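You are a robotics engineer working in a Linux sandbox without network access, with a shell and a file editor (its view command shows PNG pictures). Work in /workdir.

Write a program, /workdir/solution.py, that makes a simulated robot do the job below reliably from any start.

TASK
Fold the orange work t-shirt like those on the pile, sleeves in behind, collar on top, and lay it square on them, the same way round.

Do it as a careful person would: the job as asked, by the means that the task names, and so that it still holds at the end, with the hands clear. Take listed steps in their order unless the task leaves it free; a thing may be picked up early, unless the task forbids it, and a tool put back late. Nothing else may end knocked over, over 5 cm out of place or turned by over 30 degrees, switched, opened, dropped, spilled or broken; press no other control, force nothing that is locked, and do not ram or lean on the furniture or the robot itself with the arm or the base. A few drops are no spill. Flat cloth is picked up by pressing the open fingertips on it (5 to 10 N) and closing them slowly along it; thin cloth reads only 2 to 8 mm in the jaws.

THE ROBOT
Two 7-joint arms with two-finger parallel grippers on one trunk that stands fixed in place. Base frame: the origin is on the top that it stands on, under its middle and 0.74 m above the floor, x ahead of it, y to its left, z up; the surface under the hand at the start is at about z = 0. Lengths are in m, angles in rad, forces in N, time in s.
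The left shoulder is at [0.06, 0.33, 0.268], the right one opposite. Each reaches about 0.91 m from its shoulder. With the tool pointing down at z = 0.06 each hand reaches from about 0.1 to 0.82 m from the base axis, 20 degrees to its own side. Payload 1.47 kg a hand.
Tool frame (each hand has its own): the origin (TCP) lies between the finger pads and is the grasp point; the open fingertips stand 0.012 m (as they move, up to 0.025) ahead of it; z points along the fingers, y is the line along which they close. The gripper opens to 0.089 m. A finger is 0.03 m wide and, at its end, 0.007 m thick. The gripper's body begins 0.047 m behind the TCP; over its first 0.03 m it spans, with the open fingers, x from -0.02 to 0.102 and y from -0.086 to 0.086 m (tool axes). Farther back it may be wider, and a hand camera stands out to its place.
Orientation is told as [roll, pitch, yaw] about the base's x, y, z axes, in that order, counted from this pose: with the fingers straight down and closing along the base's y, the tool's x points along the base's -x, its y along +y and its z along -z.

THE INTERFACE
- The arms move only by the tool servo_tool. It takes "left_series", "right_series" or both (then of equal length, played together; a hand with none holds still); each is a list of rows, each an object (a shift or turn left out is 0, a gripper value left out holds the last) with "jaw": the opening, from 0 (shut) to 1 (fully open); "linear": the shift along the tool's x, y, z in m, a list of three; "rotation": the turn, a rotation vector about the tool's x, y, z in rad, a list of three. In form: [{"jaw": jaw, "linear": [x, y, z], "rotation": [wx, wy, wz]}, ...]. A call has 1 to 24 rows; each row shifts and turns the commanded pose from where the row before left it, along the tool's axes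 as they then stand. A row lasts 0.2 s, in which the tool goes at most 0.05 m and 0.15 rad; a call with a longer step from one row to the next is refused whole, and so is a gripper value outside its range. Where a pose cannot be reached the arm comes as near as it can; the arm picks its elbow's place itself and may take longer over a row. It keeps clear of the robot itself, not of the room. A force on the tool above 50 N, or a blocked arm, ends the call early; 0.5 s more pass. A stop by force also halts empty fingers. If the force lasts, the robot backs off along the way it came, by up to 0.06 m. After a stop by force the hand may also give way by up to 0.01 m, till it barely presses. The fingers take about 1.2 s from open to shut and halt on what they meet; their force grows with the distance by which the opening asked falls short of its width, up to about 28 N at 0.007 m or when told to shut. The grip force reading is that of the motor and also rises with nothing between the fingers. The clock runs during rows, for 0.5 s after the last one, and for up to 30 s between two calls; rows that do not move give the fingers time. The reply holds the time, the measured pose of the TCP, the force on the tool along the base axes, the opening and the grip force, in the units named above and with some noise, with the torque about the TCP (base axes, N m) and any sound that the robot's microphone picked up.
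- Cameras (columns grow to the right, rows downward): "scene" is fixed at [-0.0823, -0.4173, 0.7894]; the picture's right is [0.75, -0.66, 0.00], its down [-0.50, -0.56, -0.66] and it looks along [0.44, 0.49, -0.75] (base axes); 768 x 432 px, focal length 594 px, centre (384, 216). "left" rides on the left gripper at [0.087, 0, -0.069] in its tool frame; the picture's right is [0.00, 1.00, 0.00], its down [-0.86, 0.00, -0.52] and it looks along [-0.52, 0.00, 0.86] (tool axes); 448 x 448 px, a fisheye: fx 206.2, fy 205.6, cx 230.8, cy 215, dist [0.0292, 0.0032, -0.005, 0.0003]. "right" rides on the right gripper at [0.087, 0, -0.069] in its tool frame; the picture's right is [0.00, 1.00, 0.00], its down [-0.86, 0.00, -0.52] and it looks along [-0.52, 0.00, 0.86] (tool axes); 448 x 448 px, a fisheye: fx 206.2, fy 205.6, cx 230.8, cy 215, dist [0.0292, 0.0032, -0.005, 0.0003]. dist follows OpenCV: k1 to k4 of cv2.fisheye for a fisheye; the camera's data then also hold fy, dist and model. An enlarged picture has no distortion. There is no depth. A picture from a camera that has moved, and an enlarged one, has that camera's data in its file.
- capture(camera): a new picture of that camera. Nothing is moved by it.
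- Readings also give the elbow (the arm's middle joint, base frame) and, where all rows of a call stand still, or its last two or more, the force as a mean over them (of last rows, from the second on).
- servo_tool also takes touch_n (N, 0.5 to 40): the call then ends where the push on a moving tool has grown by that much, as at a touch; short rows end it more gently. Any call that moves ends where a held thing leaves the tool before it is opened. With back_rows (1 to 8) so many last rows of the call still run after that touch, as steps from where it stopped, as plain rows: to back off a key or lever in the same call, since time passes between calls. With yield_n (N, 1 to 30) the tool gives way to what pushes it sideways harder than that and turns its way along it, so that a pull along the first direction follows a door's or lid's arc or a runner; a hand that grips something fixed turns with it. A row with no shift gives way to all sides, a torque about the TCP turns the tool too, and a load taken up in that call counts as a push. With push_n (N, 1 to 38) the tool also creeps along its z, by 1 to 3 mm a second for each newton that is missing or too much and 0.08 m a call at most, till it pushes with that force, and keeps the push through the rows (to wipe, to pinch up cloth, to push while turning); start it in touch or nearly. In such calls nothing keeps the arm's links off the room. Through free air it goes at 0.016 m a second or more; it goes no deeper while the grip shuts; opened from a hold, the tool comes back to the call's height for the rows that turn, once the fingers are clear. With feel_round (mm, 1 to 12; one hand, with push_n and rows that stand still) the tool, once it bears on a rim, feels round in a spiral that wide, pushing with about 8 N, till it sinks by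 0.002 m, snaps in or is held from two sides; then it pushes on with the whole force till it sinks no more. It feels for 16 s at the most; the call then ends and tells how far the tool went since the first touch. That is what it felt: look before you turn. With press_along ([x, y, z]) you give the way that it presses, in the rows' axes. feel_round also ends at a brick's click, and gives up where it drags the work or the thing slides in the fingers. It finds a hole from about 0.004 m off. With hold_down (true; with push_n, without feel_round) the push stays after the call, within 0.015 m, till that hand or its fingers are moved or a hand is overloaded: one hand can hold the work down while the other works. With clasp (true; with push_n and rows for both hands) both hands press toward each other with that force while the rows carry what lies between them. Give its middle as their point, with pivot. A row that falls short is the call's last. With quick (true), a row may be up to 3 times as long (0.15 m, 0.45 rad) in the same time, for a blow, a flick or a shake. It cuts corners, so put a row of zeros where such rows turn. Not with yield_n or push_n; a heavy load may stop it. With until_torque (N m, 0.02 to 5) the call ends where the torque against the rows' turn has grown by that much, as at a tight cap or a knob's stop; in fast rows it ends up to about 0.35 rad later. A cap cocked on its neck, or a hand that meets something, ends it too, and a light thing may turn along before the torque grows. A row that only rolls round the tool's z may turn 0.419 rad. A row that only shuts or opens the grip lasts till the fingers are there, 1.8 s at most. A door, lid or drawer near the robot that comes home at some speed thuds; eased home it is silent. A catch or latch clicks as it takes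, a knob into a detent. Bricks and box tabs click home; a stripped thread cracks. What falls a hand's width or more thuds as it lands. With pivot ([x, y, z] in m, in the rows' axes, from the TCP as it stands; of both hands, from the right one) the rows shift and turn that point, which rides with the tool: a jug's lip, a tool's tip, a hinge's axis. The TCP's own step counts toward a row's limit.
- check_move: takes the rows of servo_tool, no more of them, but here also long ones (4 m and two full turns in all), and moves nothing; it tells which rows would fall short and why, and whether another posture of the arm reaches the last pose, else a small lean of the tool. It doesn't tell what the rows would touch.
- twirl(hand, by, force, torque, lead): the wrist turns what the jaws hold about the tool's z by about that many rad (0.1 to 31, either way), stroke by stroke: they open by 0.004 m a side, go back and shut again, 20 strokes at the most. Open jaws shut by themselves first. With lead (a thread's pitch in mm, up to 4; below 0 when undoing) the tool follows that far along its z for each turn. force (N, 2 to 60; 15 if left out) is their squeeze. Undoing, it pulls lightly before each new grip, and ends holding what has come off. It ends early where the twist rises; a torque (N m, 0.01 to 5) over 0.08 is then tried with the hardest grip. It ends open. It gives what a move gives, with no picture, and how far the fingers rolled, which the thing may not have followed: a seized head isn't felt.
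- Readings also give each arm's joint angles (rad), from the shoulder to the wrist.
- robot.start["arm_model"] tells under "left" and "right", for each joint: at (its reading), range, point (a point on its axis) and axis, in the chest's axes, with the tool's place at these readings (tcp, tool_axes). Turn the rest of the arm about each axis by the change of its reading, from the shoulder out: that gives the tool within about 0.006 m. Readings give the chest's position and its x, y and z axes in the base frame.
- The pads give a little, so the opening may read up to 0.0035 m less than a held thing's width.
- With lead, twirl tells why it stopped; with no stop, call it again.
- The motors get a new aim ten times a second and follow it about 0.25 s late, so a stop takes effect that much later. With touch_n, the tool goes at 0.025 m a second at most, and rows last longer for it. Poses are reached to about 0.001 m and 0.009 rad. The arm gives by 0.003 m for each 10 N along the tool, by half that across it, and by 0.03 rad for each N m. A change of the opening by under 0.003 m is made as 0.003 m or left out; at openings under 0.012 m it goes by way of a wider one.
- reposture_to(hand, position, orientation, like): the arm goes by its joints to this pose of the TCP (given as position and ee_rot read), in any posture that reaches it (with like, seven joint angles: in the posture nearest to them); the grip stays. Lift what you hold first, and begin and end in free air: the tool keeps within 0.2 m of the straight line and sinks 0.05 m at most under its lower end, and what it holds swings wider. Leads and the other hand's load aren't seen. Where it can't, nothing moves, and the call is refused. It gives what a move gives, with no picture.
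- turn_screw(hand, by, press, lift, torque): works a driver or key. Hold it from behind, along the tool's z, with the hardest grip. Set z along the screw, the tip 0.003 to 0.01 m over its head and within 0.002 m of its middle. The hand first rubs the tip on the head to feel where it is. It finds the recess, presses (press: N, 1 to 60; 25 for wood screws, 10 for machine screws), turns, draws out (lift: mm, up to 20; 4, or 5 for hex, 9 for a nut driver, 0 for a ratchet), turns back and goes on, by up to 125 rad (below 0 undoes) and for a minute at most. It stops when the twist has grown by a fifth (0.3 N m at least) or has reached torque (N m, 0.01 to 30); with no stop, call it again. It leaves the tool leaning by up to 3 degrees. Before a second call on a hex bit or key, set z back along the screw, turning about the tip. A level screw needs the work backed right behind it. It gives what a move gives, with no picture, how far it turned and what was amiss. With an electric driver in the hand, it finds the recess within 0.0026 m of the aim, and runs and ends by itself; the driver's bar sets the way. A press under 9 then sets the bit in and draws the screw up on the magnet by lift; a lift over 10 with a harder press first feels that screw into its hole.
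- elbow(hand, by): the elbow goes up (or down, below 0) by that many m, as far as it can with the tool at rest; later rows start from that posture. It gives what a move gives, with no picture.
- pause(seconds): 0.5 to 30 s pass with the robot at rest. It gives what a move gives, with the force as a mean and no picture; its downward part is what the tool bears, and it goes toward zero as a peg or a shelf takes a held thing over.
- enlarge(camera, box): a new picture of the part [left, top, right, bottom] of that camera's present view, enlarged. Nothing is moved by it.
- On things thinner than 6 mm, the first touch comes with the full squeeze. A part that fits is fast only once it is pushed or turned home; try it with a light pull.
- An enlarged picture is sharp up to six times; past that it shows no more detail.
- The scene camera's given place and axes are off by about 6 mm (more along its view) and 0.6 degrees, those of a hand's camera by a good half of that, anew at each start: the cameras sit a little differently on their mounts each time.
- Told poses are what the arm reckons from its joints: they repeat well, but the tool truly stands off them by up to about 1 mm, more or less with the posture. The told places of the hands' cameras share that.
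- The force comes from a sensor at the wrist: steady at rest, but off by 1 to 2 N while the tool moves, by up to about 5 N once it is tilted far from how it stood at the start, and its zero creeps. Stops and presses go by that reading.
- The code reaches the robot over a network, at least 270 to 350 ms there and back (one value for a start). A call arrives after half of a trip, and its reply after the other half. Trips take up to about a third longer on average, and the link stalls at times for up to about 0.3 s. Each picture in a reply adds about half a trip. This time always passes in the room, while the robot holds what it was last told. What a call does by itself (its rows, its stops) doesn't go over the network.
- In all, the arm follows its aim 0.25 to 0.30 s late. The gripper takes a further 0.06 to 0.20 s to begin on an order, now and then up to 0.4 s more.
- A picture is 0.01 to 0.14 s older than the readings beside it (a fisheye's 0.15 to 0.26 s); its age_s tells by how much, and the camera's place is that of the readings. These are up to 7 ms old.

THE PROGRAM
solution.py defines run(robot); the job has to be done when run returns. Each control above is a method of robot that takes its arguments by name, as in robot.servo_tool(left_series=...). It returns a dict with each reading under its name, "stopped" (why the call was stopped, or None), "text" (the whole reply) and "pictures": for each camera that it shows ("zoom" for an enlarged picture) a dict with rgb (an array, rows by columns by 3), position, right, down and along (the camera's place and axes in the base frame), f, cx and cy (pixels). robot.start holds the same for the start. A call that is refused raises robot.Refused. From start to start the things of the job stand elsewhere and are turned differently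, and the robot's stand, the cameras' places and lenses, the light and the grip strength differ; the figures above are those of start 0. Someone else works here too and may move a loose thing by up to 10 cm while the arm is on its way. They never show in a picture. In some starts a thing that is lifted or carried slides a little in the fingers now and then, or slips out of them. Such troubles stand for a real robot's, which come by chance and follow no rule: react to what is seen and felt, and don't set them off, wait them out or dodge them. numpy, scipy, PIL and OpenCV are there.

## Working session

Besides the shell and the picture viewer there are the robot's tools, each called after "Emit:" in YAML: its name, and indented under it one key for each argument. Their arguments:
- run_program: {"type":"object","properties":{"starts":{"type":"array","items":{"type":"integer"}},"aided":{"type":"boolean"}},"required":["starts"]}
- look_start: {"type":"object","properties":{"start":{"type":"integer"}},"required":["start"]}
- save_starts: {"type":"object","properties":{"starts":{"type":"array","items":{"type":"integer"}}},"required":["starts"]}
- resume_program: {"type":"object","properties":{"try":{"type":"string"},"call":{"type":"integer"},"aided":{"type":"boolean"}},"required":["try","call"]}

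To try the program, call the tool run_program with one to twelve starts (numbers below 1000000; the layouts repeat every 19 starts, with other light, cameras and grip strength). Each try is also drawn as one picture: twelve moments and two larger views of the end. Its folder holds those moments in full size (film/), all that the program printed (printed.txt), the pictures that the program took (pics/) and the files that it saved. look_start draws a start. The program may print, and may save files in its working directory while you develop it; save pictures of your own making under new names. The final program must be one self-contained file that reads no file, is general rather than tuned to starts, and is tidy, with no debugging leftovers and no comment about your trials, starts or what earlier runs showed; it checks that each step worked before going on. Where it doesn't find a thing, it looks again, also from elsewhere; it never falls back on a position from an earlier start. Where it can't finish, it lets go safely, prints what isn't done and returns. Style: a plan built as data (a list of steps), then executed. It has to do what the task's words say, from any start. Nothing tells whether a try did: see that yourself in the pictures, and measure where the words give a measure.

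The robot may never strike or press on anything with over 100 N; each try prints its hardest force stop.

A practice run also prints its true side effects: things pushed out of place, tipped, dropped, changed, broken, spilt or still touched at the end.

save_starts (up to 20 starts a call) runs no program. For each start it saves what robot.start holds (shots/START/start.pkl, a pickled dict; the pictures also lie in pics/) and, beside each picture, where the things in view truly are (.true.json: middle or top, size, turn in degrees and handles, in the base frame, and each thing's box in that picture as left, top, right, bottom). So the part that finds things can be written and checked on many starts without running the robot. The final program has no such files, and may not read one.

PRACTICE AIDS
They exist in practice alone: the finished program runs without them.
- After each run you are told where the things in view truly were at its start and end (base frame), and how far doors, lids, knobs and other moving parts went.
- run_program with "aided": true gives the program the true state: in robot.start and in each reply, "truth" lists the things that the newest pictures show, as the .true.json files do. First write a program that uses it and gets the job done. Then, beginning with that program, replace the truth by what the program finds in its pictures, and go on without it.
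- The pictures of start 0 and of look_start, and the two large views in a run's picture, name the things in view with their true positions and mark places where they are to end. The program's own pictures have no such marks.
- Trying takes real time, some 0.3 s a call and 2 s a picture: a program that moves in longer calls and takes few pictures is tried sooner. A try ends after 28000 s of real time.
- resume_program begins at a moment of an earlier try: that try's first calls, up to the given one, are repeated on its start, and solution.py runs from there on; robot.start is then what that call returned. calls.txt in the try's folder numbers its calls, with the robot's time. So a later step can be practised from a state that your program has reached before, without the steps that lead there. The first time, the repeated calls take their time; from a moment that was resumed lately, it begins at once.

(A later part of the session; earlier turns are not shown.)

View /workdir/tmp/o.jpg

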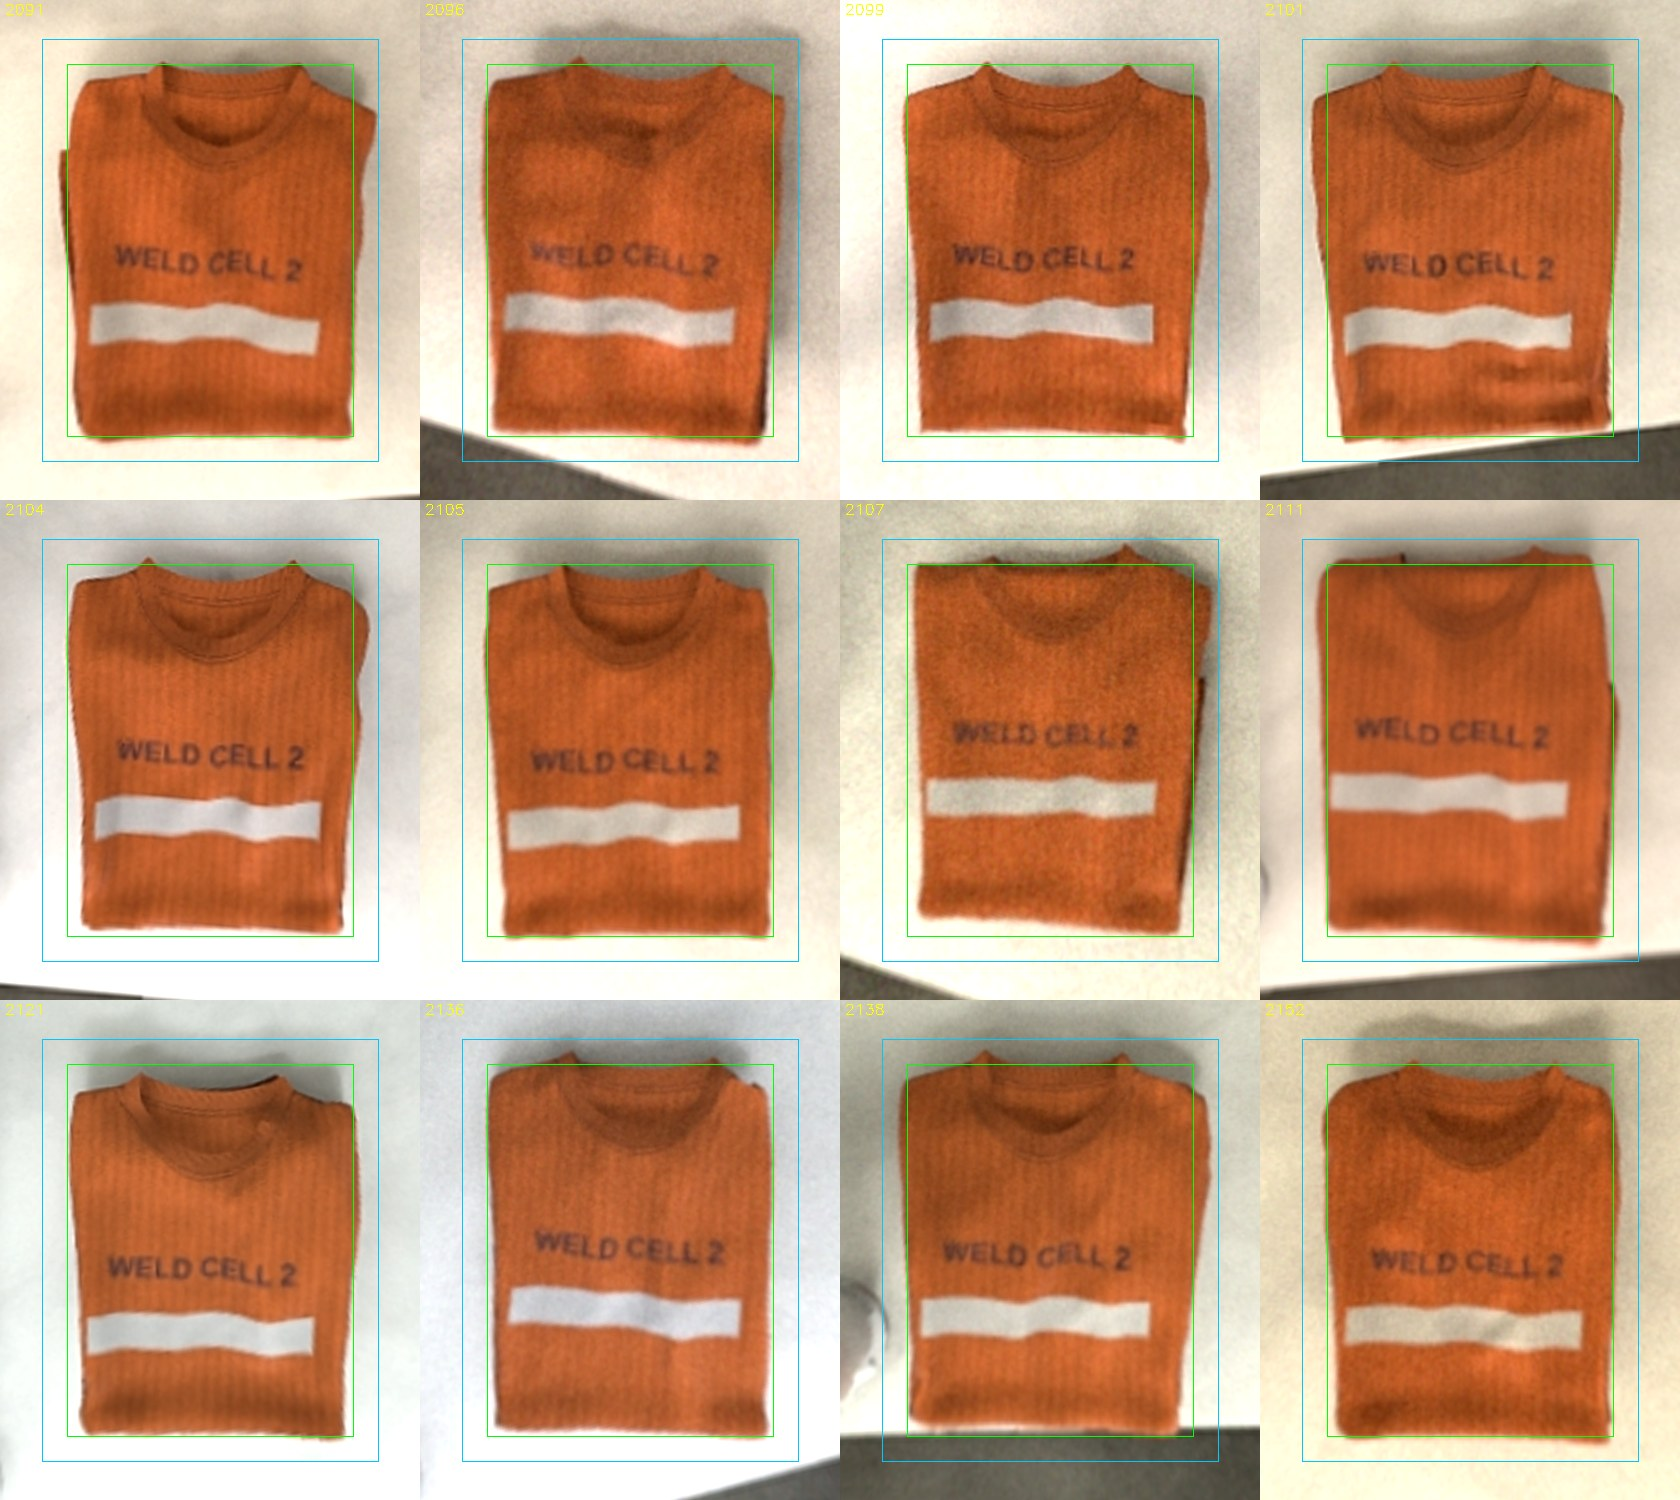

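```bash
cd /workdir; cat solution.py | sed -n 1,420p
```

```text
"""Fold the orange work t-shirt and lay it square on the pile.

The shirt is spread out and turned face down, both sides are folded onto its back,
and the collar half is folded over the hem half. Laying it on the pile takes two
hands and the left one cannot reach the pile, so the pile is slid over for that and
slid back afterwards.

On a shirt, u runs toward the collar and v to the left of that. Metres and radians.
"""
from dataclasses import dataclass, replace

import cv2
import numpy as np
from scipy import ndimage
from scipy.spatial.transform import Rotation

PI = np.pi
QUARTER = PI / 2


class Trouble(Exception):
    """A step did not work."""


class Slip(Trouble):
    """The cloth left the fingers."""


def require(condition, complaint):
    if not condition:
        raise Trouble(complaint)


# ---------------------------------------------------------------- plane geometry

def heading(angle):
    return np.array([np.cos(angle), np.sin(angle)])


def angle_of(vector):
    return float(np.arctan2(vector[1], vector[0]))


def left_of(vector):
    return np.array([-vector[1], vector[0]])


def cross(a, b):
    return a[..., 0] * b[..., 1] - a[..., 1] * b[..., 0]


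def distance(a, b):
    return np.linalg.norm(np.subtract(a, b), axis=-1)


def at(xy, z):
    return np.array([xy[0], xy[1], z], float)


def wrap(angle, near, period=2 * PI):
    """The equivalent angle that lies closest to near."""
    return near + (angle - near + period / 2) % period - period / 2


class Frame:
    """A place and a direction on the table, with the outline of what lies there."""

    def __init__(self, origin, angle, outline=None):
        self.origin, self.angle, self.outline = np.array(origin, float), angle, outline
        self.u = heading(angle)
        self.v = left_of(self.u)

    def world(self, u, v):
        return self.origin + u * self.u + v * self.v

    def local(self, points):
        return (np.asarray(points) - self.origin) @ np.stack([self.u, self.v], 1)

    def span(self, axis, offset):
        """Where a line along u (axis 0) or v (axis 1) enters and leaves the outline."""
        points = self.local(self.outline)
        hits = points[np.abs(points[:, 1 - axis] - offset) < 0.004, axis]
        require(len(hits), "the shirt's outline is not as it should be")
        return np.array([hits.min(), hits.max()])

    def fitted(self, across):
        """The frame whose u runs along the outline's right side (across 0) or its middle (across 0.5)."""
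        us = self.local(self.outline)[:, 0]
        along = us.min() + np.ptp(us) * np.linspace(0.12, 0.88, 13)
        slant, offset = np.polyfit(along, [self.span(1, u) @ (1 - across, across) for u in along], 1)
        return Frame(self.world(0, offset), self.angle + slant, self.outline)


# ---------------------------------------------------------------- seeing

CELL = 0.002
GRID = np.stack(np.meshgrid(np.arange(0.76, -0.14, -CELL), np.arange(0.8, -1.1, -CELL), indexing="ij"), -1)


def colours(picture, points, height):
    """What a hand camera's picture shows at these table places; black where it doesn't."""
    rays = np.dstack([points, np.full(points.shape[:2], height)]) - picture["position"]
    x, y, z = (rays @ np.asarray(picture[axis]) for axis in ("right", "down", "along"))
    radius = np.hypot(x, y) + 1e-12
    theta = np.arctan2(radius, z)
    bent = theta * (1 + sum(k * theta ** (2 * n + 2) for n, k in enumerate(picture["dist"])))
    column = np.where(theta < 1.1, picture["cx"] + picture["f"] * bent * x / radius, -10)
    row = picture["cy"] + picture["fy"] * bent * y / radius
    return cv2.remap(picture["rgb"], column.astype("f4"), row.astype("f4"), cv2.INTER_CUBIC)


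def orange(picture, height, points=GRID):
    """Which of these table places show orange cloth."""
    def warmth(rgb):
        return (rgb[..., 0] - rgb[..., 2]) / (rgb.sum(2) + 15)

    whole = picture["rgb"].astype("f4")
    plain = (whole.sum(2) > 200) & (warmth(whole) < 0.2)
    cast = np.median(warmth(whole)[plain]) if plain.any() else 0.0
    rgb = cv2.GaussianBlur(colours(picture, points, height).astype("f4"), (0, 0), 0.8)
    return (warmth(rgb) > cast + 0.17) & (rgb[..., 0] > 1.25 * rgb[..., 1])


def morph(mask, operation, size):
    kernel = cv2.getStructuringElement(cv2.MORPH_ELLIPSE, (size, size))
    return cv2.morphologyEx(mask.astype("u1"), operation, kernel) > 0


def regions(mask, least_area):
    labels, count = ndimage.label(mask)
    areas = np.bincount(labels.ravel()) * CELL ** 2
    return [labels == n for n in range(1, count + 1) if areas[n] > least_area]


def patches(mask):
    return regions(ndimage.binary_fill_holes(morph(mask, cv2.MORPH_OPEN, 3)), 0.02)


def outline_of(patch):
    """The patch's edge, anticlockwise, as points one cell apart."""
    contours, _ = cv2.findContours(patch.astype("u1"), cv2.RETR_EXTERNAL, cv2.CHAIN_APPROX_NONE)
    columns, rows = max(contours, key=len)[:, 0].T
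    points = ndimage.gaussian_filter1d(GRID[rows, columns], 1.0, axis=0, mode="wrap")
    if cross(points, np.roll(points, -1, 0)).sum() < 0:
        points = points[::-1]
    points = np.vstack([points, points[:1]])
    run = np.r_[0, np.cumsum(distance(points[1:], points[:-1]))]
    return np.stack([np.interp(np.arange(0, run[-1], CELL), run, points[:, k]) for k in (0, 1)], 1)


def edge_at(outline, index, further=0.0):
    """The point that far along the outline from index, and the way into the cloth there."""
    stretch = outline[(index + round(further / CELL) + np.arange(-8, 9)) % len(outline)]
    return stretch.mean(0), left_of(heading(angle_of(stretch[-1] - stretch[0])))


def corners_of(outline, reach):
    """The outline's sharp outer corners as indices, and its turn over this reach at every point."""
    reach = round(reach / CELL)
    before, after = outline - np.roll(outline, reach, 0), np.roll(outline, -reach, 0) - outline
    turn = np.arctan2(cross(before, after), (before * after).sum(1))
    sharpest = turn == ndimage.maximum_filter1d(turn, 2 * reach + 1, mode="wrap")
    return np.flatnonzero(sharpest & (turn > 1.0)), turn


def find_edge(picture, length):
    """An edge of this length between two square corners of the nearest cloth: (outline, index of its end)."""
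    cloths = patches(orange(picture, 0.003))
    if not cloths:
        return None
    outline = outline_of(min(cloths, key=lambda patch: distance(GRID[patch], picture["position"][:2]).min()))
    corners, turn = corners_of(outline, 0.04)
    corners = corners[turn[corners] > 1.1]
    for start, end in zip(corners, np.roll(corners, -1)):
        if abs((end - start) % len(outline) * CELL - length) < 0.02 + 0.05 * length and abs(turn[end] - QUARTER) < 0.3:
            return outline, end
    return None


def stripes(mask):
    """The shirts' pale chest stripes, each as (region, frame across it)."""
    gaps = morph(morph(mask, cv2.MORPH_CLOSE, 27) & ~mask, cv2.MORPH_OPEN, 7)
    found = []
    for region in regions(gaps, 0.003):
        points = GRID[region]
        spread, axes = np.linalg.eigh(np.cov(points.T))
        width, length = np.sqrt(12 * spread)
        if 0.16 < length < 0.27 and 0.022 < width < 0.06:
            found.append((region, Frame(points.mean(0), angle_of(axes[:, 0]))))
    return found


def find_front(picture, height, near, within, least_y=-2.0):
    """The shirt front whose stripe is nearest to a place, as a frame on that stripe."""
    mask = orange(picture, height) & (GRID[..., 1] > least_y)
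    for region, stripe in sorted(stripes(mask), key=lambda s: distance(s[1].origin, near)):
        if distance(stripe.origin, near) > within:
            break
        for patch in patches(mask | morph(region, cv2.MORPH_DILATE, 5)):
            if patch[region].any():
                outline = outline_of(patch)
                ways = [Frame(stripe.origin, wrap(stripe.angle + turn, 0), outline) for turn in (0, PI)]
                front = min(ways, key=lambda way: abs(way.span(0, 0)[1] - COLLAR))
                if -0.08 < front.span(0, 0)[1] - COLLAR < 0.04:
                    return front
    return None


def find_back(picture, near):
    """The face-down shirt at a place, as a frame on its middle with u toward the robot's right."""
    mask = orange(picture, 0.008)
    cloths = [patch for patch in patches(mask) if distance(GRID[patch].mean(0), near) < 0.2]
    if not cloths or any(distance(stripe.origin, near) < 0.3 for _, stripe in stripes(mask)):
        return None
    outline = outline_of(max(cloths, key=np.sum))
    middle, _, degrees = cv2.minAreaRect(outline.astype("f4"))
    return Frame(middle, wrap(np.radians(degrees), -QUARTER, QUARTER), outline).fitted(0.5)


def share_of_cloth(picture, frame, us, vs, height=0.003):
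    """How much of a rectangle in this frame shows orange cloth."""
    u, v = np.meshgrid(np.arange(*us, CELL / 2), np.arange(*vs, CELL / 2))
    return orange(picture, height, frame.world(u[..., None], v[..., None])).mean()


# ---------------------------------------------------------------- moving

HANDS = ("left", "right")
SHOULDERS = {"left": np.array([0.06, 0.33, 0.268]), "right": np.array([0.06, -0.33, 0.268])}
TOOL_DOWN = np.diag([-1.0, 1.0, -1.0])
WIDE = 0.0887
GIVE = 0.0003               # how far the arm yields to each newton


@dataclass
class Pose:
    """Yaw counts on past a full turn, as the wrist does. The fingers are swung toward lean."""
    point: tuple
    yaw: float
    opening: float = None
    lean: tuple = None

    def rotation(self):
        swing = Rotation.from_rotvec([self.lean[1], -self.lean[0], 0.0])
        return (swing * Rotation.from_euler("z", self.yaw)).as_matrix() @ TOOL_DOWN

    def moved(self, shift, **changes):
        return replace(self, point=np.add(self.point, shift), **changes)


def needed_lean(hand, point):
    """The least lean with which the arm is neither stretched nor folded up at this point."""
    x, y, z = np.subtract(point, SHOULDERS[hand])
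    radius = np.hypot(x, y)
    lean = np.arange(-0.6, 1.6, 0.01)
    wrist_out = radius - 0.27 * np.sin(lean) - 0.076 * np.cos(lean)
    wrist_up = z + 0.27 * np.cos(lean) - 0.076 * np.sin(lean)
    strain = np.maximum(np.hypot(wrist_out, wrist_up) - 0.615, 0) + np.maximum(0.16 - wrist_out, 0) * (wrist_up < 0.35)
    return lean[np.argmin(strain + 0.006 * np.abs(lean))] * np.array([x, y]) / radius


def touch_height(pose):
    """How high the tool stands when its lowest fingertip meets the table."""
    link = (pose.opening / 2 - 0.009) / 0.055
    finger = 0.025 - 0.055 * (1 - np.sqrt(1 - link ** 2))
    return float(np.abs(pose.rotation()[2]) @ (0.012, pose.opening / 2, finger))


class Arms:
    """Moves the hands through poses in the base frame."""

    def __init__(self, robot):
        self.robot, self.reading = robot, robot.start
        self.pose = {hand: self.measured(hand) for hand in HANDS}
        self.holding = set()

    def measured(self, hand):
        point = np.array(self.reading[hand + "_position"])
        tool = Rotation.from_euler("xyz", self.reading[hand + "_ee_rot"])
        fingers = tool.apply([0, 0, -1])
        lean = np.arccos(np.clip(-fingers[2], -1, 1)) * heading(angle_of(fingers))
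        yaw = angle_of((Rotation.from_rotvec([-lean[1], lean[0], 0]) * tool).apply([1, 0, 0]))
        wrist = self.reading[hand + "_joint angles"][6] * (1 if hand == "left" else -1)
        return Pose(point, wrap(yaw, angle_of(point - SHOULDERS[hand]) + PI + wrist), None, lean)

    def look(self, hand):
        return self.robot.capture(camera=hand)["pictures"][hand]

    def settle(self, hand):
        """Rows are relative and their errors add up: take the hand's height anew from the reading."""
        height = self.reading[hand + "_position"][2] - GIVE * self.push(hand)
        self.pose[hand] = replace(self.pose[hand], point=at(self.pose[hand].point, height))

    def push(self, hand):
        return self.reading[hand + "_force"][2]

    def width(self, hand):
        return self.reading[hand + "_width"]

    def grips_cloth(self, hand):
        return 0.001 < self.width(hand) < 0.02

    def move(self, ways, step=0.045, **options):
        """Both hands pass their n-th poses together; a hand with fewer stays at its last."""
        stations = [{hand: way[min(n, len(way) - 1)] for hand, way in ways.items()} for n in range(max(map(len, ways.values())))]
        while stations:
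            rows = self.rows_through(stations, step)
            count = -(-len(rows) // -(-len(rows) // 24))
            self.play({hand: [row[hand] for row in rows[:count]] for hand in ways}, options)
            for hand, pose in rows[count - 1].items():
                require(distance(self.reading[hand + "_position"], pose.point) < 0.03, f"the {hand} hand did not get there")
            stations = rows[count:]

    def rows_through(self, stations, step):
        here, rows = self.pose, []
        for station in stations:
            there = {hand: pose if pose.lean is not None else replace(pose, lean=needed_lean(hand, pose.point))
                     for hand, pose in station.items()}
            count = max(self.rows_needed(here[hand], there[hand], step) for hand in there)
            rows += [{hand: self.between(here[hand], there[hand], k / count) for hand in there} for k in range(1, count + 1)]
            here = there
        return rows

    @staticmethod
    def between(a, b, share):
        def mix(first, second):
            return np.add(first, share * np.subtract(second, first))
        return Pose(mix(a.point, b.point), mix(a.yaw, b.yaw), b.opening, mix(a.lean, b.lean))

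    @classmethod
    def rows_needed(cls, a, b, step):
        turns = Rotation.from_matrix([cls.between(a, b, k / 8).rotation() for k in range(9)])
        fastest = 8 * (turns[:-1].inv() * turns[1:]).magnitude().max()
        return max(1, int(np.ceil(max(distance(a.point, b.point) / step, fastest / 0.145) - 0.02)))

    def play(self, poses, options):
        series = {}
        for hand, way in poses.items():
            series[hand + "_series"] = rows = []
            for a, b in zip([self.pose[hand]] + way, way):
                axes = a.rotation().T
                rows.append({"linear": (axes @ np.subtract(b.point, a.point)).tolist(),
                             "rotation": Rotation.from_matrix(axes @ b.rotation()).as_rotvec().tolist()})
                if b.opening is not None:
                    rows[-1]["jaw"] = min(b.opening / WIDE, 1.0)
        self.reading = self.robot.servo_tool(**series, **options)
        for hand, way in poses.items():
            fell_short = self.reading["stopped"] or f"{hand} hand out of reach" in self.reading["text"]
            self.pose[hand] = self.measured(hand) if fell_short else way[-1]
        if self.reading["stopped"]:
            raise (Slip if "left the tool" in self.reading["stopped"] else Trouble)(self.reading["stopped"])
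        for hand in self.holding:
            require(self.grips_cloth(hand), f"the {hand} hand lost the shirt")

    def set_elbow(self, hand, swing, slack):
        """Elbows drift aside: bring the arm's third joint back to swing, if the hand is in free air."""
        joints, pose, mirror = self.reading[hand + "_joint angles"], self.pose[hand], -1 if hand == "left" else 1
        if abs(joints[2] - swing) > slack and pose.point[2] > 0.2:
            bearing = angle_of(np.subtract(pose.point, SHOULDERS[hand]))
            like = [mirror * bearing - swing, joints[1], swing, joints[3], 0.0, joints[5], mirror * (bearing + PI - pose.yaw)]
            turned = Rotation.from_matrix(pose.rotation() @ TOOL_DOWN).as_euler("xyz")
            self.reading = self.robot.reposture_to(hand=hand, position=list(map(float, pose.point)),
                                                   orientation=turned.tolist(), like=like)

    def let_go(self, then, draws=np.zeros((3, 2))):
        """Open at rest, rise while drawing aside so that no cloth stays on a finger, and pass the poses in then."""
        self.holding.clear()
        ways = {}
        for hand, pose in self.pose.items():
            *low, high = [pose.moved(at(draw, rise), opening=0.04) for draw, rise in zip(draws, (0, 0.03, 0.08))]
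            high.lean = pose.lean + needed_lean(hand, high.point) - needed_lean(hand, pose.point)
            ways[hand] = [replace(pose, opening=0.026), *low, high, *then[hand]]
        self.move(ways)


# ---------------------------------------------------------------- the shirt and the pile

COLLAR = 0.245              # from the stripe to the top of the collar
HEM_WIDTH, CUFF_WIDTH = 0.49, 0.15
PILE_HALF = (0.186, 0.143)
PILE_TOP = 0.039
PILE_STRIPE = -0.08         # from the pile's middle to its stripe
FOLDED_WIDTH = {"left": 0.268, "right": 0.25}       # at the hem and at the shoulders, which spread when laid down
FOLDED_LENGTH = 0.337       # from the crease to the shoulders
CREASE_Y = -0.005           # where the shirt is folded in half
HANDS_APART = 0.184         # the least for two hands side by side
TOLERANCE = 0.025
DOCK = Frame((0.395, -0.2), 0.02)       # where both hands reach the pile
RETRIES = 3
FARTHEST = 0.64             # no part of a hand goes farther toward the wall
PARKED = {"left": Pose((0.42, 0.2, 0.44), PI, WIDE), "right": Pose((0.38, -0.52, 0.36), PI, WIDE)}


def views_of_shirt(y):
    return [Pose((x, y + dy, z), PI, WIDE) for x, dy, z in ((0.43, 0, 0.44), (0.46, -0.08, 0.48), (0.40, 0.08, 0.48))]


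def views_of_pile(near):
    return [Pose((min(near[0] + 0.08, 0.45) + dx, near[1] + dy, z), PI, WIDE)
            for dx, dy, z in ((0, 0, 0.44), (-0.04, 0.1, 0.48), (-0.04, -0.1, 0.44))]


@dataclass
class Grip:
    """A pinch at inset from a point on the cloth's edge. With all its plies caught, the opening reads least or more."""
    edge: np.ndarray
    inward: np.ndarray
    yaw: float
    inset: float = 0.016
    gap: float = 0.04
    least: float = 0.0026

    def spot(self):
        return self.edge + self.inset * self.inward

    def pose(self, hand, height):
        across = heading(self.yaw)
        return Pose(at(self.spot(), height), self.yaw, self.gap, (needed_lean(hand, at(self.spot(), 0.02)) @ across) * across)

    def deeper(self):
```

```bash
cd /workdir; cat solution.py | sed -n 421,840p
```

```text
        return replace(self, gap=min(self.gap + 0.01, 0.07), inset=self.inset + 0.005)


class Job:
    """What the steps share."""

    def __init__(self, robot):
        self.arms = Arms(robot)
        self.shirt = None
        self.home = self.pile = None
        self.stripe_on_pile = Frame((PILE_STRIPE, 0), 0.0)
        self.stacked = False
        self.camera_errors = {}

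    def attempt(self, action, *arguments):
        """Whether the action goes through."""
        try:
            action(*arguments)
        except (Trouble, self.arms.robot.Refused):
            return False
        return True

    def look_from(self, hand, view):
        here = self.arms.pose[hand]
        if distance(here.point, view.point) > 0.01 or abs(here.yaw - view.yaw) > 0.1:
            self.arms.move({hand: [view]})
        picture = self.arms.look(hand)
        error = Frame((0, 0), view.yaw).world(*self.camera_errors.get(hand, (0, 0)))
        return dict(picture, position=picture["position"] - at(error, 0))

    def search(self, hand, views, find, what):
        """Look from one view after another until find sees it."""
        for view in views:
            found = find(self.look_from(hand, view))
            if found is not None:
                return found
        raise Trouble(f"{what} was not found")

    def see_front(self, hand, views, what, *where):
        """Find a shirt's front. The first one also shows the camera's error, which swaps sides as the hand is turned round."""
        def find(picture):
            return find_front(picture, *where)

        front = self.search(hand, views, find, what)
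        if hand in self.camera_errors:
            return front
        view = self.arms.pose[hand]
        again = find(self.look_from(hand, replace(view, yaw=view.yaw - PI)))
        if again is not None and distance(front.origin, again.origin) < 0.04:
            self.camera_errors[hand] = Frame((0, 0), view.yaw).local(front.origin - again.origin) / 2
        return self.search(hand, views, find, what)

    def see_pile(self, near):
        top = PILE_TOP + (0.014 if self.stacked else -0.003)
        front, stripe = self.see_front("right", views_of_pile(near), "the pile", top, near, 0.26), self.stripe_on_pile
        turned = Frame(front.origin, front.angle - stripe.angle)
        self.pile = Frame(turned.world(*-stripe.origin), turned.angle, front.outline)
        return self.pile

    def pinch(self, grips, by_way_of):
        """Hover, check the edges from close by, and pinch until each hand has all its plies."""
        arms, hands = self.arms, list(grips)
        arms.move({hand: by_way_of.get(hand, []) + [grips[hand].pose(hand, z) for z in (0.14, 0.09, 0.09)] for hand in hands})
        for hand, grip in grips.items():
            across_edge = Frame(grip.edge, angle_of(grip.inward))
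            share = share_of_cloth(arms.look(hand), across_edge, (-0.025, 0.025), (-0.008, 0.008))
            require(0.1 < share < 0.9, "the shirt's edge is no longer where it was")
            grip.edge = grip.edge + (0.5 - share) * 0.05 * grip.inward
            arms.settle(hand)
        self.press_and_shut(grips)
        for _ in range(2):
            grips = {hand: grip.deeper() for hand, grip in grips.items() if not grip.least < arms.width(hand) < 0.02}
            if grips:
                arms.move({hand: [arms.pose[hand].moved((0, 0, -0.02), opening=opening) for opening in (None, grip.gap)]
                           + [grip.pose(hand, 0.07)] for hand, grip in grips.items()})
                self.press_and_shut(grips)
        require(all(map(arms.grips_cloth, hands)), "a hand caught no cloth")
        arms.holding |= set(hands)

    def press_and_shut(self, grips):
        """Press the open fingertips on the cloth, shut them slowly along it, and lift a little."""
        arms = self.arms
        free = {hand: arms.push(hand) for hand in grips}
        down = {hand: grip.pose(hand, touch_height(grip.pose(hand, 0))) for hand, grip in grips.items()}
        arms.move({hand: [pose.moved((0, 0, z)) for z in (0.035, 0.018, 0.009, 0.004, 0)] for hand, pose in down.items()})
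        ways = {}
        for hand, grip in grips.items():
            ease = np.clip(0.0003 * (arms.push(hand) - free[hand] - 9), -0.001, 0.005)
            ways[hand] = [down[hand].moved((0, 0, ease), opening=grip.gap * share) for share in (1, 0.75, 0.5, 0, 0)]
            ways[hand] += [ways[hand][-1].moved((0, 0, z)) for z in (0.002, 0.012, 0.03)]
        try:
            arms.move(ways)
        except Slip:
            arms.move({hand: way[-1:] for hand, way in ways.items()})

    def carrier(self, stretch):
        """The middle between the hands, and a function that gives their poses for places of it and turns from now."""
        held = dict(self.arms.pose)
        middle = np.mean([held[hand].point[:2] for hand in HANDS], 0)

        def poses(*stations):
            ways = {hand: [] for hand in HANDS}
            for hand, pose in held.items():
                arm = pose.point[:2] - middle
                for xy, z, turn, *lean in stations:
                    point = at(xy + (np.linalg.norm(arm) + stretch) * heading(angle_of(arm) + turn), z)
                    ways[hand].append(Pose(point, pose.yaw + turn, None, needed_lean(hand, point) + (sum(lean), 0)))
            return ways
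        return middle, poses

    def shove(self, side, goal):
        """Steer the pile to goal with the open fingers against its side; side is the push's direction on it."""
        pile, arms = self.pile, self.arms
        way, turn = goal.origin - pile.origin, goal.angle - pile.angle
        length = np.linalg.norm(way)
        share = np.linspace(0, 1, int(np.ceil(length / 0.02)) + 1)
        swerve = np.clip(wrap(angle_of(way) - side - pile.angle - turn / 2, 0), -0.5 * length, 0.5 * length)
        yaws = pile.angle + side + turn * share + 6 * share * (1 - share) * swerve
        ahead = heading(yaws).T
        track = np.vstack([(0, 0), np.cumsum((ahead[1:] + ahead[:-1]) / 2 * length * share[1], 0)])
        track = pile.origin + track + share[:, None] * (way - track[-1])
        behind = PILE_HALF[round(side / QUARTER) % 2] + 0.016
        aside = np.clip(-0.016 * turn / length, -0.035, 0.035)
        start = track[0] - (behind + 0.018) * ahead[0]
        require(start[0] - 0.09 * ahead[0][0] < FARTHEST, "there is no room for the hand behind the pile")
        if start[0] - 0.18 * ahead[0][0] > FARTHEST:
            yaws -= PI

        def pose(n, clear=0.0, up=0.0):
            place = track[n] - (behind + clear) * ahead[n] + aside * left_of(ahead[n])
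            return Pose(at(place, 0.0148 + up), yaws[n], WIDE, 0.1 * ahead[n])

        def above(n, yaw):
            return Pose(at(np.clip(pose(n).point[:2], (0.3, -1), (0.45, 1)), 0.27), (yaw + 2 * yaws[n]) / 3, WIDE)

        arms.move({"right": [above(0, arms.pose["right"].yaw), pose(0, 0.018, 0.12), pose(0, 0.018, 0.07)]})
        arms.move({"right": [pose(0, 0.018, 0.007)]}, touch_n=8)
        stations = [pose(0, 0.016), pose(0, 0.006)] + [pose(n) for n in range(len(track))]
        for piece in np.array_split(stations, -(-len(stations) // 8)):
            arms.settle("right")
            arms.move({"right": list(piece)})
            require(arms.push("right") < 15, "the pile does not slide")
        arms.move({"right": [pose(-1, 0.012), pose(-1, 0.025, 0.003), pose(-1, 0.025, 0.12), above(-1, PI)]})
        self.see_pile(goal.origin)

    def stand_back(self):
        """Set down what is held, let go, and take the hands up and apart."""
        arms = self.arms
        arms.pose = {hand: arms.measured(hand) for hand in HANDS}
        arms.holding.clear()
        high = [hand for hand in HANDS if arms.grips_cloth(hand) and arms.pose[hand].point[2] > 0.1]
        if high:
            self.attempt(arms.move, {hand: [Pose(at(arms.pose[hand].point, 0.09), arms.pose[hand].yaw)] for hand in high})
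        opened = {hand: replace(pose, opening=max(0.04, arms.width(hand))) for hand, pose in arms.pose.items()}
        self.attempt(arms.move, {hand: [pose, pose.moved((0, 0, max(0, 0.2 - pose.point[2])))] for hand, pose in opened.items()})
        apart = {hand: Pose((np.clip(pose.point[0], 0.26, 0.48), PARKED[hand].point[1], 0.3), (pose.yaw + PI) / 2)
                 for hand, pose in arms.pose.items()}
        self.attempt(arms.move, {hand: [apart[hand], PARKED[hand]] for hand in HANDS})


# ---------------------------------------------------------------- the steps

def spread_out(job):
    """Take the shirt by one shoulder and by the hem below it, let it hang, and draw it out flat."""
    arms = job.arms
    if job.home is not None:
        return_pile(job)
    views = [Pose((0.40, 0.0, 0.42), 3.0, WIDE), Pose((0.44, -0.1, 0.46), PI), Pose((0.42, 0.12, 0.46), 2.6)]
    arms.move({"left": views[:1], "right": [PARKED["right"]]})
    outline, cuff = job.search("left", views, lambda picture: find_edge(picture, CUFF_WIDTH), "the sleeve")
    edge, inward = edge_at(outline, cuff, 0.18)
    yaw = wrap(angle_of(inward), PI + 0.3, PI)
    views = [Pose((0.30, 0.17, 0.36), 2.6), Pose((0.30, 0.08, 0.42), 2.6), Pose((0.34, 0.2, 0.44), 2.3)]
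    arms.move({"left": views[:1]})
    job.pinch({"right": Grip(edge, inward, yaw, inset=0.018)}, {})
    arms.move({"right": [Pose((0.50, -0.19, 0.16), yaw - 0.4), Pose((0.55, -0.16, 0.34), 2.3)]}, step=0.04)

    outline, corner = job.search("left", views, lambda picture: find_edge(picture, HEM_WIDTH), "the hem")
    flap = next((d for d in np.arange(0.10, 0.2, 0.01) if edge_at(outline, corner, -d)[0][1] > -0.17), 0.2)
    edge, inward = edge_at(outline, corner, -flap)
    job.pinch({"left": Grip(edge, inward, wrap(angle_of(inward), 2.7, PI), least=0.0033)}, {})

    def hem(x, z, lean=None):
        return Pose((x, 0.42, z), QUARTER, lean=lean)

    def shoulder(x, z, lean=None):
        return Pose((x, -0.166, z), QUARTER, lean=lean)

    arms.move({"left": [Pose((0.30, 0.17, 0.22), 2.0), Pose((0.34, 0.35, 0.42), QUARTER), hem(0.36, 0.69 - flap)],
               "right": [Pose((0.45, -0.18, 0.38), 1.9), shoulder(0.36, 0.5), shoulder(0.36, 0.654)]})
    arms.move({"left": [hem(0.50, 0.61 - flap), hem(0.595, 0.52 - flap, (0.45, 0)), hem(0.141 + flap, 0.032)],
               "right": [shoulder(0.50, 0.574), shoulder(0.595, 0.484, (0.45, 0)), shoulder(0.167, 0.032)]}, step=0.035)
    arms.let_go({"left": [Pose((0.45, 0.25, 0.30), 2.3)], "right": [Pose((0.24, -0.26, 0.22), QUARTER)]})


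def lies_open(job):
    shirt = job.shirt = job.see_front("left", views_of_shirt(0.04), "the shirt's front", 0.005, (0.38, 0.02), 0.2)
    hem = shirt.span(0, 0.14)[0]
    require(abs(shirt.angle + QUARTER) < 0.5 and hem < -0.36 and np.ptp(shirt.span(1, hem + 0.1)) > 0.27, "the shirt does not lie open")


def neck_of(shirt):
    """The middle between the collar's two tips, across the shirt."""
    u, v = shirt.local(shirt.outline).T
    return np.mean([v[np.argmax(np.where(np.abs(v - tip) < 0.06, u, -1))] for tip in (-0.075, 0.075)])


def turn_over(job):
    """Hang the shirt from its far fold line and draw it out face down, with that side folded onto its back."""
    arms, shirt = job.arms, job.shirt
    hem = shirt.span(0, 0.14)[0]
    at_hem = np.clip(shirt.span(1, hem + 0.04)[1] - (HEM_WIDTH - FOLDED_WIDTH["left"]) / 2 + 0.012, 0.115, 0.165)
    at_shoulder = neck_of(shirt) + FOLDED_WIDTH["right"] / 2 + 0.012
    hem, shoulder = shirt.span(0, at_hem)[0], shirt.span(0, at_shoulder)[1]
    yaw = wrap(shirt.angle + PI, QUARTER)
    job.pinch({"left": Grip(shirt.world(hem, at_hem), shirt.u, yaw, 0.022, 0.05, least=0.0033),
               "right": Grip(shirt.world(shoulder, at_shoulder), -shirt.u, yaw)},
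              {"left": [Pose((0.46, 0.3, 0.3), 2.2)], "right": [Pose((0.36, -0.22, 0.2), QUARTER)]})
    turn = QUARTER - 0.06 - angle_of(arms.pose["left"].point - arms.pose["right"].point)
    middle, poses = job.carrier(0.004)
    y = 0.42 - (shoulder - hem) / 2
    arms.move(poses(((0.40, middle[1]), 0.2, turn), ((0.33, y), 0.42, turn), ((0.36, y), 0.57, turn)))
    hang_still = [((0.60, y), 0.46, turn, 0.4)] * 5
    arms.move(poses(((0.44, y), 0.47, turn), *hang_still, ((0.207, y), 0.03, turn)), step=0.035)
    arms.let_go({"left": [Pose((0.42, 0.25, 0.30), 2.3)], "right": [Pose((0.32, -0.42, 0.25), 2.0)]})


def lies_face_down(job, narrowest=0.31, widest=0.42):
    shirt = job.shirt = job.search("left", views_of_shirt(0.08), lambda picture: find_back(picture, (0.38, 0.09)), "the shirt's back")
    breadths = [np.ptp(shirt.span(1, u)) for u in (-0.26, -0.16, 0.0)]
    require(np.ptp(shirt.span(0, 0)) > 0.6 and narrowest < min(breadths) and max(breadths) < widest,
            "the sides are not folded as they should be")


def fold_far_side(job):
    """Take the far side by the hem and the sleeve, and lay it onto the back."""
    arms, shirt = job.arms, job.shirt.fitted(0)
    points = shirt.local(shirt.outline)
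    along = {"left": shirt.span(0, 0.3)[0] + 0.024, "right": points[np.argmax(points @ (0.5, 1)), 0] - 0.025}
    edges = {hand: shirt.world(u, shirt.span(1, u)[1]) for hand, u in along.items()}
    yaw = wrap(shirt.angle + PI, QUARTER)
    job.pinch({hand: Grip(edge, -shirt.v, yaw, max(0.016, edge[0] - 0.575)) for hand, edge in edges.items()},
              {"left": [Pose((0.46, 0.3, 0.3), 2.2)], "right": [Pose((0.42, -0.22, 0.22), QUARTER)]})
    ways = {}
    for hand, taut, slack in (("left", -0.002, 0.002), ("right", 0.002, 0.024)):
        u, v = shirt.local(arms.pose[hand].point[:2])
        travel = 2 * (FOLDED_WIDTH[hand] - v) + slack
        top = 0.01 + 0.75 * (v - FOLDED_WIDTH[hand])
        ways[hand] = [Pose(at(shirt.world(u + taut, v + share * travel), z), yaw)
                      for share, z in ((0.4, top), (0.6, top), (0.9, 0.05), (1, 0.038))]
    arms.move(ways, step=0.02)
    arms.let_go({"left": [Pose((0.42, 0.25, 0.30), 2.3)], "right": [Pose((0.32, -0.42, 0.25), 2.3)]})


def lies_as_strip(job):
    lies_face_down(job, 0.21, 0.31)


def fold_in_half(job):
    """Take the shirt by its shoulders, draw it along to the crease's place, and lay the collar half over the hem half."""
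    arms, shirt = job.arms, job.shirt
    top = np.mean([shirt.span(0, v)[1] for v in np.linspace(-0.09, 0.09, 9)])
    near, far = shirt.span(1, top - 0.06)
    yaw = wrap(shirt.angle - QUARTER, PI)
    job.attempt(arms.set_elbow, "right", -0.25, 0.1)
    job.pinch({hand: Grip(shirt.world(shirt.span(0, v)[1], v), -shirt.u, yaw, 0.025, 0.05, least=0.0024)
               for hand, v in (("left", far - 0.025), ("right", near + 0.025))},
              {"left": [Pose((0.48, 0.05, 0.26), yaw)], "right": [Pose((0.26, -0.34, 0.22), yaw)]})
    crease = top - FOLDED_LENGTH
    drag = max(0.0, shirt.world(crease, 0)[1] - CREASE_Y)
    arc = ((0, 0.055), (0.12, 0.09), (0.42, 0.24), (0.6, 0.24), (0.93, 0.075), (1, 0.048), (0.985, 0.042))
    ways = {}
    for hand, taut in zip(HANDS, (0.004, -0.004)):
        u, v = shirt.local(arms.pose[hand].point[:2])
        travel = 2 * (crease - 0.017 - u)
        ways[hand] = [Pose(at(shirt.world(u + drag + share * travel, v + taut), z), yaw,
                           lean=(-0.15, 0) if hand == "left" and share > 0.5 else None) for share, z in arc]
    arms.move({hand: way[:1] for hand, way in ways.items()}, step=0.03)
    arms.move({hand: way[1:] for hand, way in ways.items()}, step=0.035)
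    arms.let_go({"left": [Pose((0.50, 0.3, 0.26), PI)], "right": [Pose((0.24, 0.0, 0.2), yaw), Pose((0.42, -0.25, 0.3), PI)]},
                np.outer((0.012, 0.025, 0.06), -shirt.u))


def lies_folded(job):
    beside_pile = -2.0 if job.pile is None else job.pile.origin[1] + PILE_HALF[1] + 0.018
    shirt = job.shirt = job.see_front("left", views_of_shirt(0.17), "the folded shirt", 0.018, (0.36, 0.11), 0.16, beside_pile)
    crease = shirt.span(0, 0)[0]
    require(abs(shirt.angle - QUARTER) < 0.5 and -0.17 < crease < -0.05 and np.ptp(shirt.span(1, crease + 0.04)) < 0.34,
            "the shirt is not folded in half as it should be")


def fetch_pile(job):
    """Slide the pile out from beside the right arm's foot, and then along to the dock."""
    dock = Frame((DOCK.origin[0], min(DOCK.origin[1], job.shirt.outline[:, 1].min() - PILE_HALF[1] - 0.04)), DOCK.angle)
    job.see_pile(job.see_pile((0.26, -0.62) if job.pile is None else job.pile.origin).origin)
    job.home = job.home or job.pile
    for _ in range(4):
        pile = job.pile
        if dock.origin[1] - pile.origin[1] < 0.03:
            break
        if pile.origin[0] < dock.origin[0] - 0.04:
            angle = np.clip(0, pile.angle - 0.2, pile.angle + 0.2)
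            way = heading((pile.angle + angle) / 2)
            job.shove(0, Frame(pile.origin + (dock.origin[0] - 0.012 - pile.origin[0]) / way[0] * way, angle))
        else:
            job.shove(QUARTER, dock)


def pile_is_docked(job):
    require(job.pile is not None and distance(job.see_pile(job.pile.origin).origin, DOCK.origin) < 0.09,
            "the pile is not in reach of both hands")
    lies_folded(job)


def lay_on_pile(job):
    """Hang the folded shirt from its crease, turn it, and draw it over the pile from the collar's end."""
    arms, pile, shirt = job.arms, job.pile, job.shirt
    middle = shirt.span(1, shirt.span(0, 0)[0] + 0.04).mean()
    across = {"left": middle + HANDS_APART / 2, "right": middle - HANDS_APART / 2}
    edges = {hand: shirt.world(shirt.span(0, v)[0], v) for hand, v in across.items()}
    yaw = wrap(shirt.angle + QUARTER, PI)
    job.pinch({hand: Grip(edge, shirt.u, yaw, 0.018, 0.045, least=0.004) for hand, edge in edges.items()},
              {"left": [Pose((0.24, 0.15, 0.3), yaw)], "right": [Pose((0.48, -0.1, 0.26), yaw)]})
    skew = wrap(angle_of(arms.pose["left"].point - arms.pose["right"].point) - QUARTER - shirt.angle, 0)
    turn = pile.angle - shirt.angle - 0.4 * skew
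    start, poses = job.carrier(0.002)
    hung, over = start + (0, 0.07), pile.world(0.1, 0)
    arms.move(poses((start + (0, 0.04), 0.14, 0), (start + (0, 0.11), 0.33, 0), (hung, 0.44, 0)), step=0.04)
    behind = pile.world(0.19, 0)
    arms.move(poses(*[(hung + share * (over - hung), 0.44, share * turn) for share in np.linspace(0, 1, 15)[1:]]))
    arms.move(poses((behind, PILE_TOP + 0.39, turn, 0.3), (behind, PILE_TOP + 0.345, turn, 0.3)), step=0.03)
    arms.move(poses((pile.world(-0.147, 0), PILE_TOP + 0.05, turn)), step=0.03)
    arms.let_go({"left": [Pose((0.40, 0.1, 0.3), 2.3), PARKED["left"]], "right": [Pose((0.36, -0.32, 0.27), 2.3)]},
                np.outer((0.015, 0.03, 0.03), -pile.u))


def overhang(pile):
    """How far the stack's outline stands out beyond the pile's edges."""
    return (np.abs(pile.local(pile.outline)) - PILE_HALF).max()


def lies_on_pile(job):
    if job.stacked:
        return
    pile = job.pile
    front = job.see_front("right", views_of_pile(pile.origin), "the shirt on the pile", PILE_TOP + 0.014, pile.origin, 0.16)
    stack, turn = Frame(pile.origin, pile.angle, front.outline), wrap(front.angle - pile.angle, 0)
    left_over = share_of_cloth(job.look_from("right", job.arms.pose["right"]), job.shirt, (0.0, 0.15), (-0.1, 0.1))
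    require(left_over < 0.2 and abs(turn) < 0.4 and overhang(stack) < 0.08, "the shirt does not lie on the pile")
    job.pile, job.stripe_on_pile, job.stacked = stack, Frame(pile.local(front.origin), turn), True


def return_pile(job):
    """Slide the pile back past the right arm's foot, and then to the place where it stood."""
    home = job.home
    job.see_pile(job.pile.origin)
    for _ in range(6):
        pile = job.pile
        ahead, aside = pile.local(home.origin)
        if aside < -0.1:
            out = max(0.0, (0.29 - home.origin[0]) / home.u[0])
            job.shove(3 * QUARTER, Frame(home.world(out, 0), min(home.angle, 0.12)))
        elif ahead < -0.012:
            job.shove(PI, home)
        elif aside > 0.015:
            job.shove(QUARTER, home)
        elif ahead > 0.015:
            job.shove(0, home)
        elif np.hypot(ahead, aside) > 0.035:
            job.shove(3 * QUARTER, home)
        else:
            break


def pile_is_home(job):
    pile = job.see_pile(job.pile.origin)
    require(distance(pile.origin, job.home.origin) < 0.04 and abs(pile.angle - job.home.angle) < 0.35, "the pile is not where it stood")


PLAN = [
    ("spread the shirt out", spread_out, lies_open),
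    ("turn it over and fold one side in", turn_over, lies_face_down),
    ("fold the other side in", fold_far_side, lies_as_strip),
    ("fold it in half", fold_in_half, lies_folded),
    ("slide the pile over", fetch_pile, pile_is_docked),
    ("lay the shirt on the pile", lay_on_pile, lies_on_pile),
    ("slide the pile back", return_pile, pile_is_home),
]


def run(robot):
    job, done, retries = Job(robot), 0, RETRIES
    while done < len(PLAN) and retries >= 0:
        name, step, check = PLAN[done]
        for hand in HANDS:
            job.attempt(job.arms.set_elbow, hand, 0.3, 0.4)
        try:
            step(job)
            check(job)
            done += 1
        except (Trouble, robot.Refused) as trouble:
            print(f"Trouble in the step '{name}': {trouble}")
            job.stand_back()
            done = next((n for n in range(done + 1, 0, -1) if job.attempt(PLAN[n - 1][2], job)), 0)
            retries -= 1
    if done < len(PLAN):
        if job.home is not None and not job.attempt(return_pile, job):
            job.stand_back()
        print("Not done: " + "; ".join(name for name, _, _ in PLAN[done:]))
    elif overhang(job.pile) > TOLERANCE:
        print(f"Not done: the shirt is not square on the pile, it stands out by {overhang(job.pile):.3f} m")
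```

```bash
cd /workdir; ls; ls -d */044* */*044* 2>/dev/null | head -20; cat dev/un.py; cat dev/pre.py
```

```text
dev
pics
runs
shots
solution.py
start0
tmp
dev/ends_044.json
dev/final_044.py
runs/044_start2091
runs/044_start2091
runs/044_start2096
runs/044_start2096
runs/044_start2099
runs/044_start2099
runs/044_start2101
runs/044_start2101
runs/044_start2104
runs/044_start2104
runs/044_start2105
runs/044_start2105
runs/044_start2107
runs/044_start2107
runs/044_start2111
runs/044_start2111
runs/044_start2121
runs/044_start2121
# viewers for unaided runs
import sys, glob, re, json, numpy as np, cv2
sys.path.insert(0,'/workdir/dev'); import vis
def runs(run): return sorted(glob.glob('/workdir/runs/%s_start*'%run), key=lambda d:int(d.split('start')[-1]))
def pics(d,cam): return [f for f in sorted(glob.glob(d+'/pics/*_%s.png'%cam))]
def tile(ims,cols):
    H=max(m.shape[0] for m in ims); W=max(m.shape[1] for m in ims)
    ims=[np.pad(m,((0,H-m.shape[0]),(0,W-m.shape[1]),(0,0))) for m in ims]
    ims+= [np.zeros_like(ims[0])]*(-len(ims)%cols)
    cv2.imwrite('/workdir/tmp/o.jpg',np.vstack([np.hstack(ims[i:i+cols]) for i in range(0,len(ims),cols)])[...,::-1],[1,88])
if __name__=='__main__':
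    run,cam,idx,cols=sys.argv[1],sys.argv[2],int(sys.argv[3]),int(sys.argv[4]); x0,x1,y0,y1,res=map(float,sys.argv[5].split(','))
    ims=[]
    for d in runs(run):
        P=pics(d,cam)
        if idx>=len(P): continue
        im=vis.ortho(vis.load(P[idx]),0.005,x0,x1,y0,y1,res); im=np.ascontiguousarray(np.clip(im*1.35,0,255).astype('u1'))
        cv2.putText(im,d.split('/')[-1]+' '+P[idx][-12:-4],(4,14),0,0.45,(0,255,0),1); ims.append(im)
    tile(ims,cols)
import sys; sys.path.insert(0,'/workdir/dev')
from un import *
import runpy
S=runpy.run_path('/workdir/dev/final.py'); Frame=S['Frame']
def lefts(d):
    out=[]
    for f in pics(d,'left'):
        p=vis.load(f); out.append((f,p))
    return out
def line(fr,axis,offs,end):
    pts=np.array([(o,fr.span(axis,o)[end]) for o in offs]); k,b=np.polyfit(pts[:,0],pts[:,1],1); return k,b
if __name__=='__main__':
  ims=[]
  for d in runs(sys.argv[1]):
    L=[(f,p) for f,p in lefts(d) if p['position'][2]>0.45]
    st=[S['find_back'](p,(0.38,0.09)) for f,p in L if abs(p['position'][1]-0.08)<0.01]
    F=[(f,p) for f,p in L if abs(p['position'][1]-0.17)<0.01]
    if len(st)<2 or not F: continue
    f,p=F[0]; fr=S['find_front'](p,0.018,(0.36,0.11),0.16)
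    if fr is None: continue
    lo,hi=fr.span(1,fr.span(0,0)[0]+0.04); mid=(lo+hi)/2
    kc,bc=line(fr,0,mid+np.linspace(-0.1,0.1,11),0)
    kr,br=line(fr,1,np.linspace(-0.07,0.15,12),0); kl,bl=line(fr,1,np.linspace(-0.07,0.15,12),1)
    print(d[-4:],'strip %.1f stripe %.1f crease(rel) %.1f right side %.1f left side %.1f'%(np.degrees(st[1].angle)+180,np.degrees(fr.angle),-np.degrees(kc),np.degrees(kr),np.degrees(kl)),'crease u %.0f mid %.0f w %.0f top %.0f neck %.0f'%(bc*1e3,mid*1e3,(hi-lo)*1e3,fr.local(fr.outline)[:,0].max()*1e3,S['neck_of'](fr)*1e3))
    res=0.001; u,v=np.meshgrid(np.arange(0.33,-0.17,-res),np.arange(0.21,-0.21,-res),indexing='ij'); pts=fr.world(u[...,None],v[...,None])
    im=S['colours'](p,pts,0.018); im=np.ascontiguousarray(np.clip(im*(190/np.percentile(im[150:250,150:250,0],70)),0,255).astype('u1'))
    cv2.rectangle(im,(210-143,330-266),(210+143,330+106),(0,255,0),1); cv2.putText(im,d[-4:],(4,14),0,0.5,(255,255,0),1); ims.append(im)
  tile(ims,4)
```

```bash
cd /workdir; ls runs/044_start2107 runs/044_start2107/film; ls runs/044_start2107/pics | tail -12; python3 dev/pre.py 044; ls runs/044_start2107/*.png runs/044_start2107/*.jpg 2>/dev/null
```

```text
runs/044_start2107:
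calls.txt
film
film.png
pics
printed.txt
solution.py

runs/044_start2107/film:
00_0s.png
01_18s.png
02_36s.png
03_56s.png
04_74s.png
05_98s.png
06_121s.png
07_151s.png
08_183s.png
09_219s.png
10_262s.png
11_305s.png
126_right.json
126_right.png
128_right.json
128_right.png
129_right.json
129_right.png
139_right.json
139_right.png
146_right.json
146_right.png
147_right.json
147_right.png
2091 strip 85.5 stripe 81.2 crease(rel) 3.5 right side 6.1 left side 6.2 crease u -114 mid -21 w 278 top 234 neck 11
2096 strip 85.0 stripe 79.4 crease(rel) 4.2 right side 6.3 left side 4.0 crease u -117 mid -17 w 274 top 236 neck 2
2099 strip 85.3 stripe 83.3 crease(rel) 2.3 right side 3.2 left side 2.8 crease u -116 mid -12 w 268 top 241 neck -10
2101 strip 85.5 stripe 83.1 crease(rel) 1.4 right side 2.7 left side 1.9 crease u -110 mid -18 w 276 top 238 neck -20
2104 strip 85.7 stripe 83.7 crease(rel) -0.9 right side 2.7 left side 1.3 crease u -113 mid -4 w 263 top 243 neck -12
2105 strip 84.4 stripe 80.1 crease(rel) 2.6 right side 2.2 left side 4.8 crease u -109 mid -15 w 265 top 241 neck -11
2107 strip 85.7 stripe 91.0 crease(rel) -4.7 right side 1.4 left side -4.2 crease u -129 mid -9 w 272 top 229 neck 14
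2111 strip 85.9 stripe 87.6 crease(rel) -2.9 right side 9.4 left side 1.0 crease u -140 mid -23 w 274 top 206 neck -13
2121 strip 85.1 stripe 84.2 crease(rel) -0.3 right side 3.9 left side 1.5 crease u -99 mid -12 w 262 top 240 neck -3
2136 strip 85.7 stripe 83.5 crease(rel) 2.8 right side 0.8 left side 1.7 crease u -120 mid -14 w 266 top 243 neck -14
2138 strip 85.9 stripe 85.6 crease(rel) 0.7 right side 3.7 left side -0.0 crease u -109 mid -17 w 264 top 246 neck -11
2152 strip 85.7 stripe 81.9 crease(rel) 4.0 right side 5.0 left side 5.3 crease u -114 mid -15 w 268 top 239 neck -9
runs/044_start2107/film.png
```

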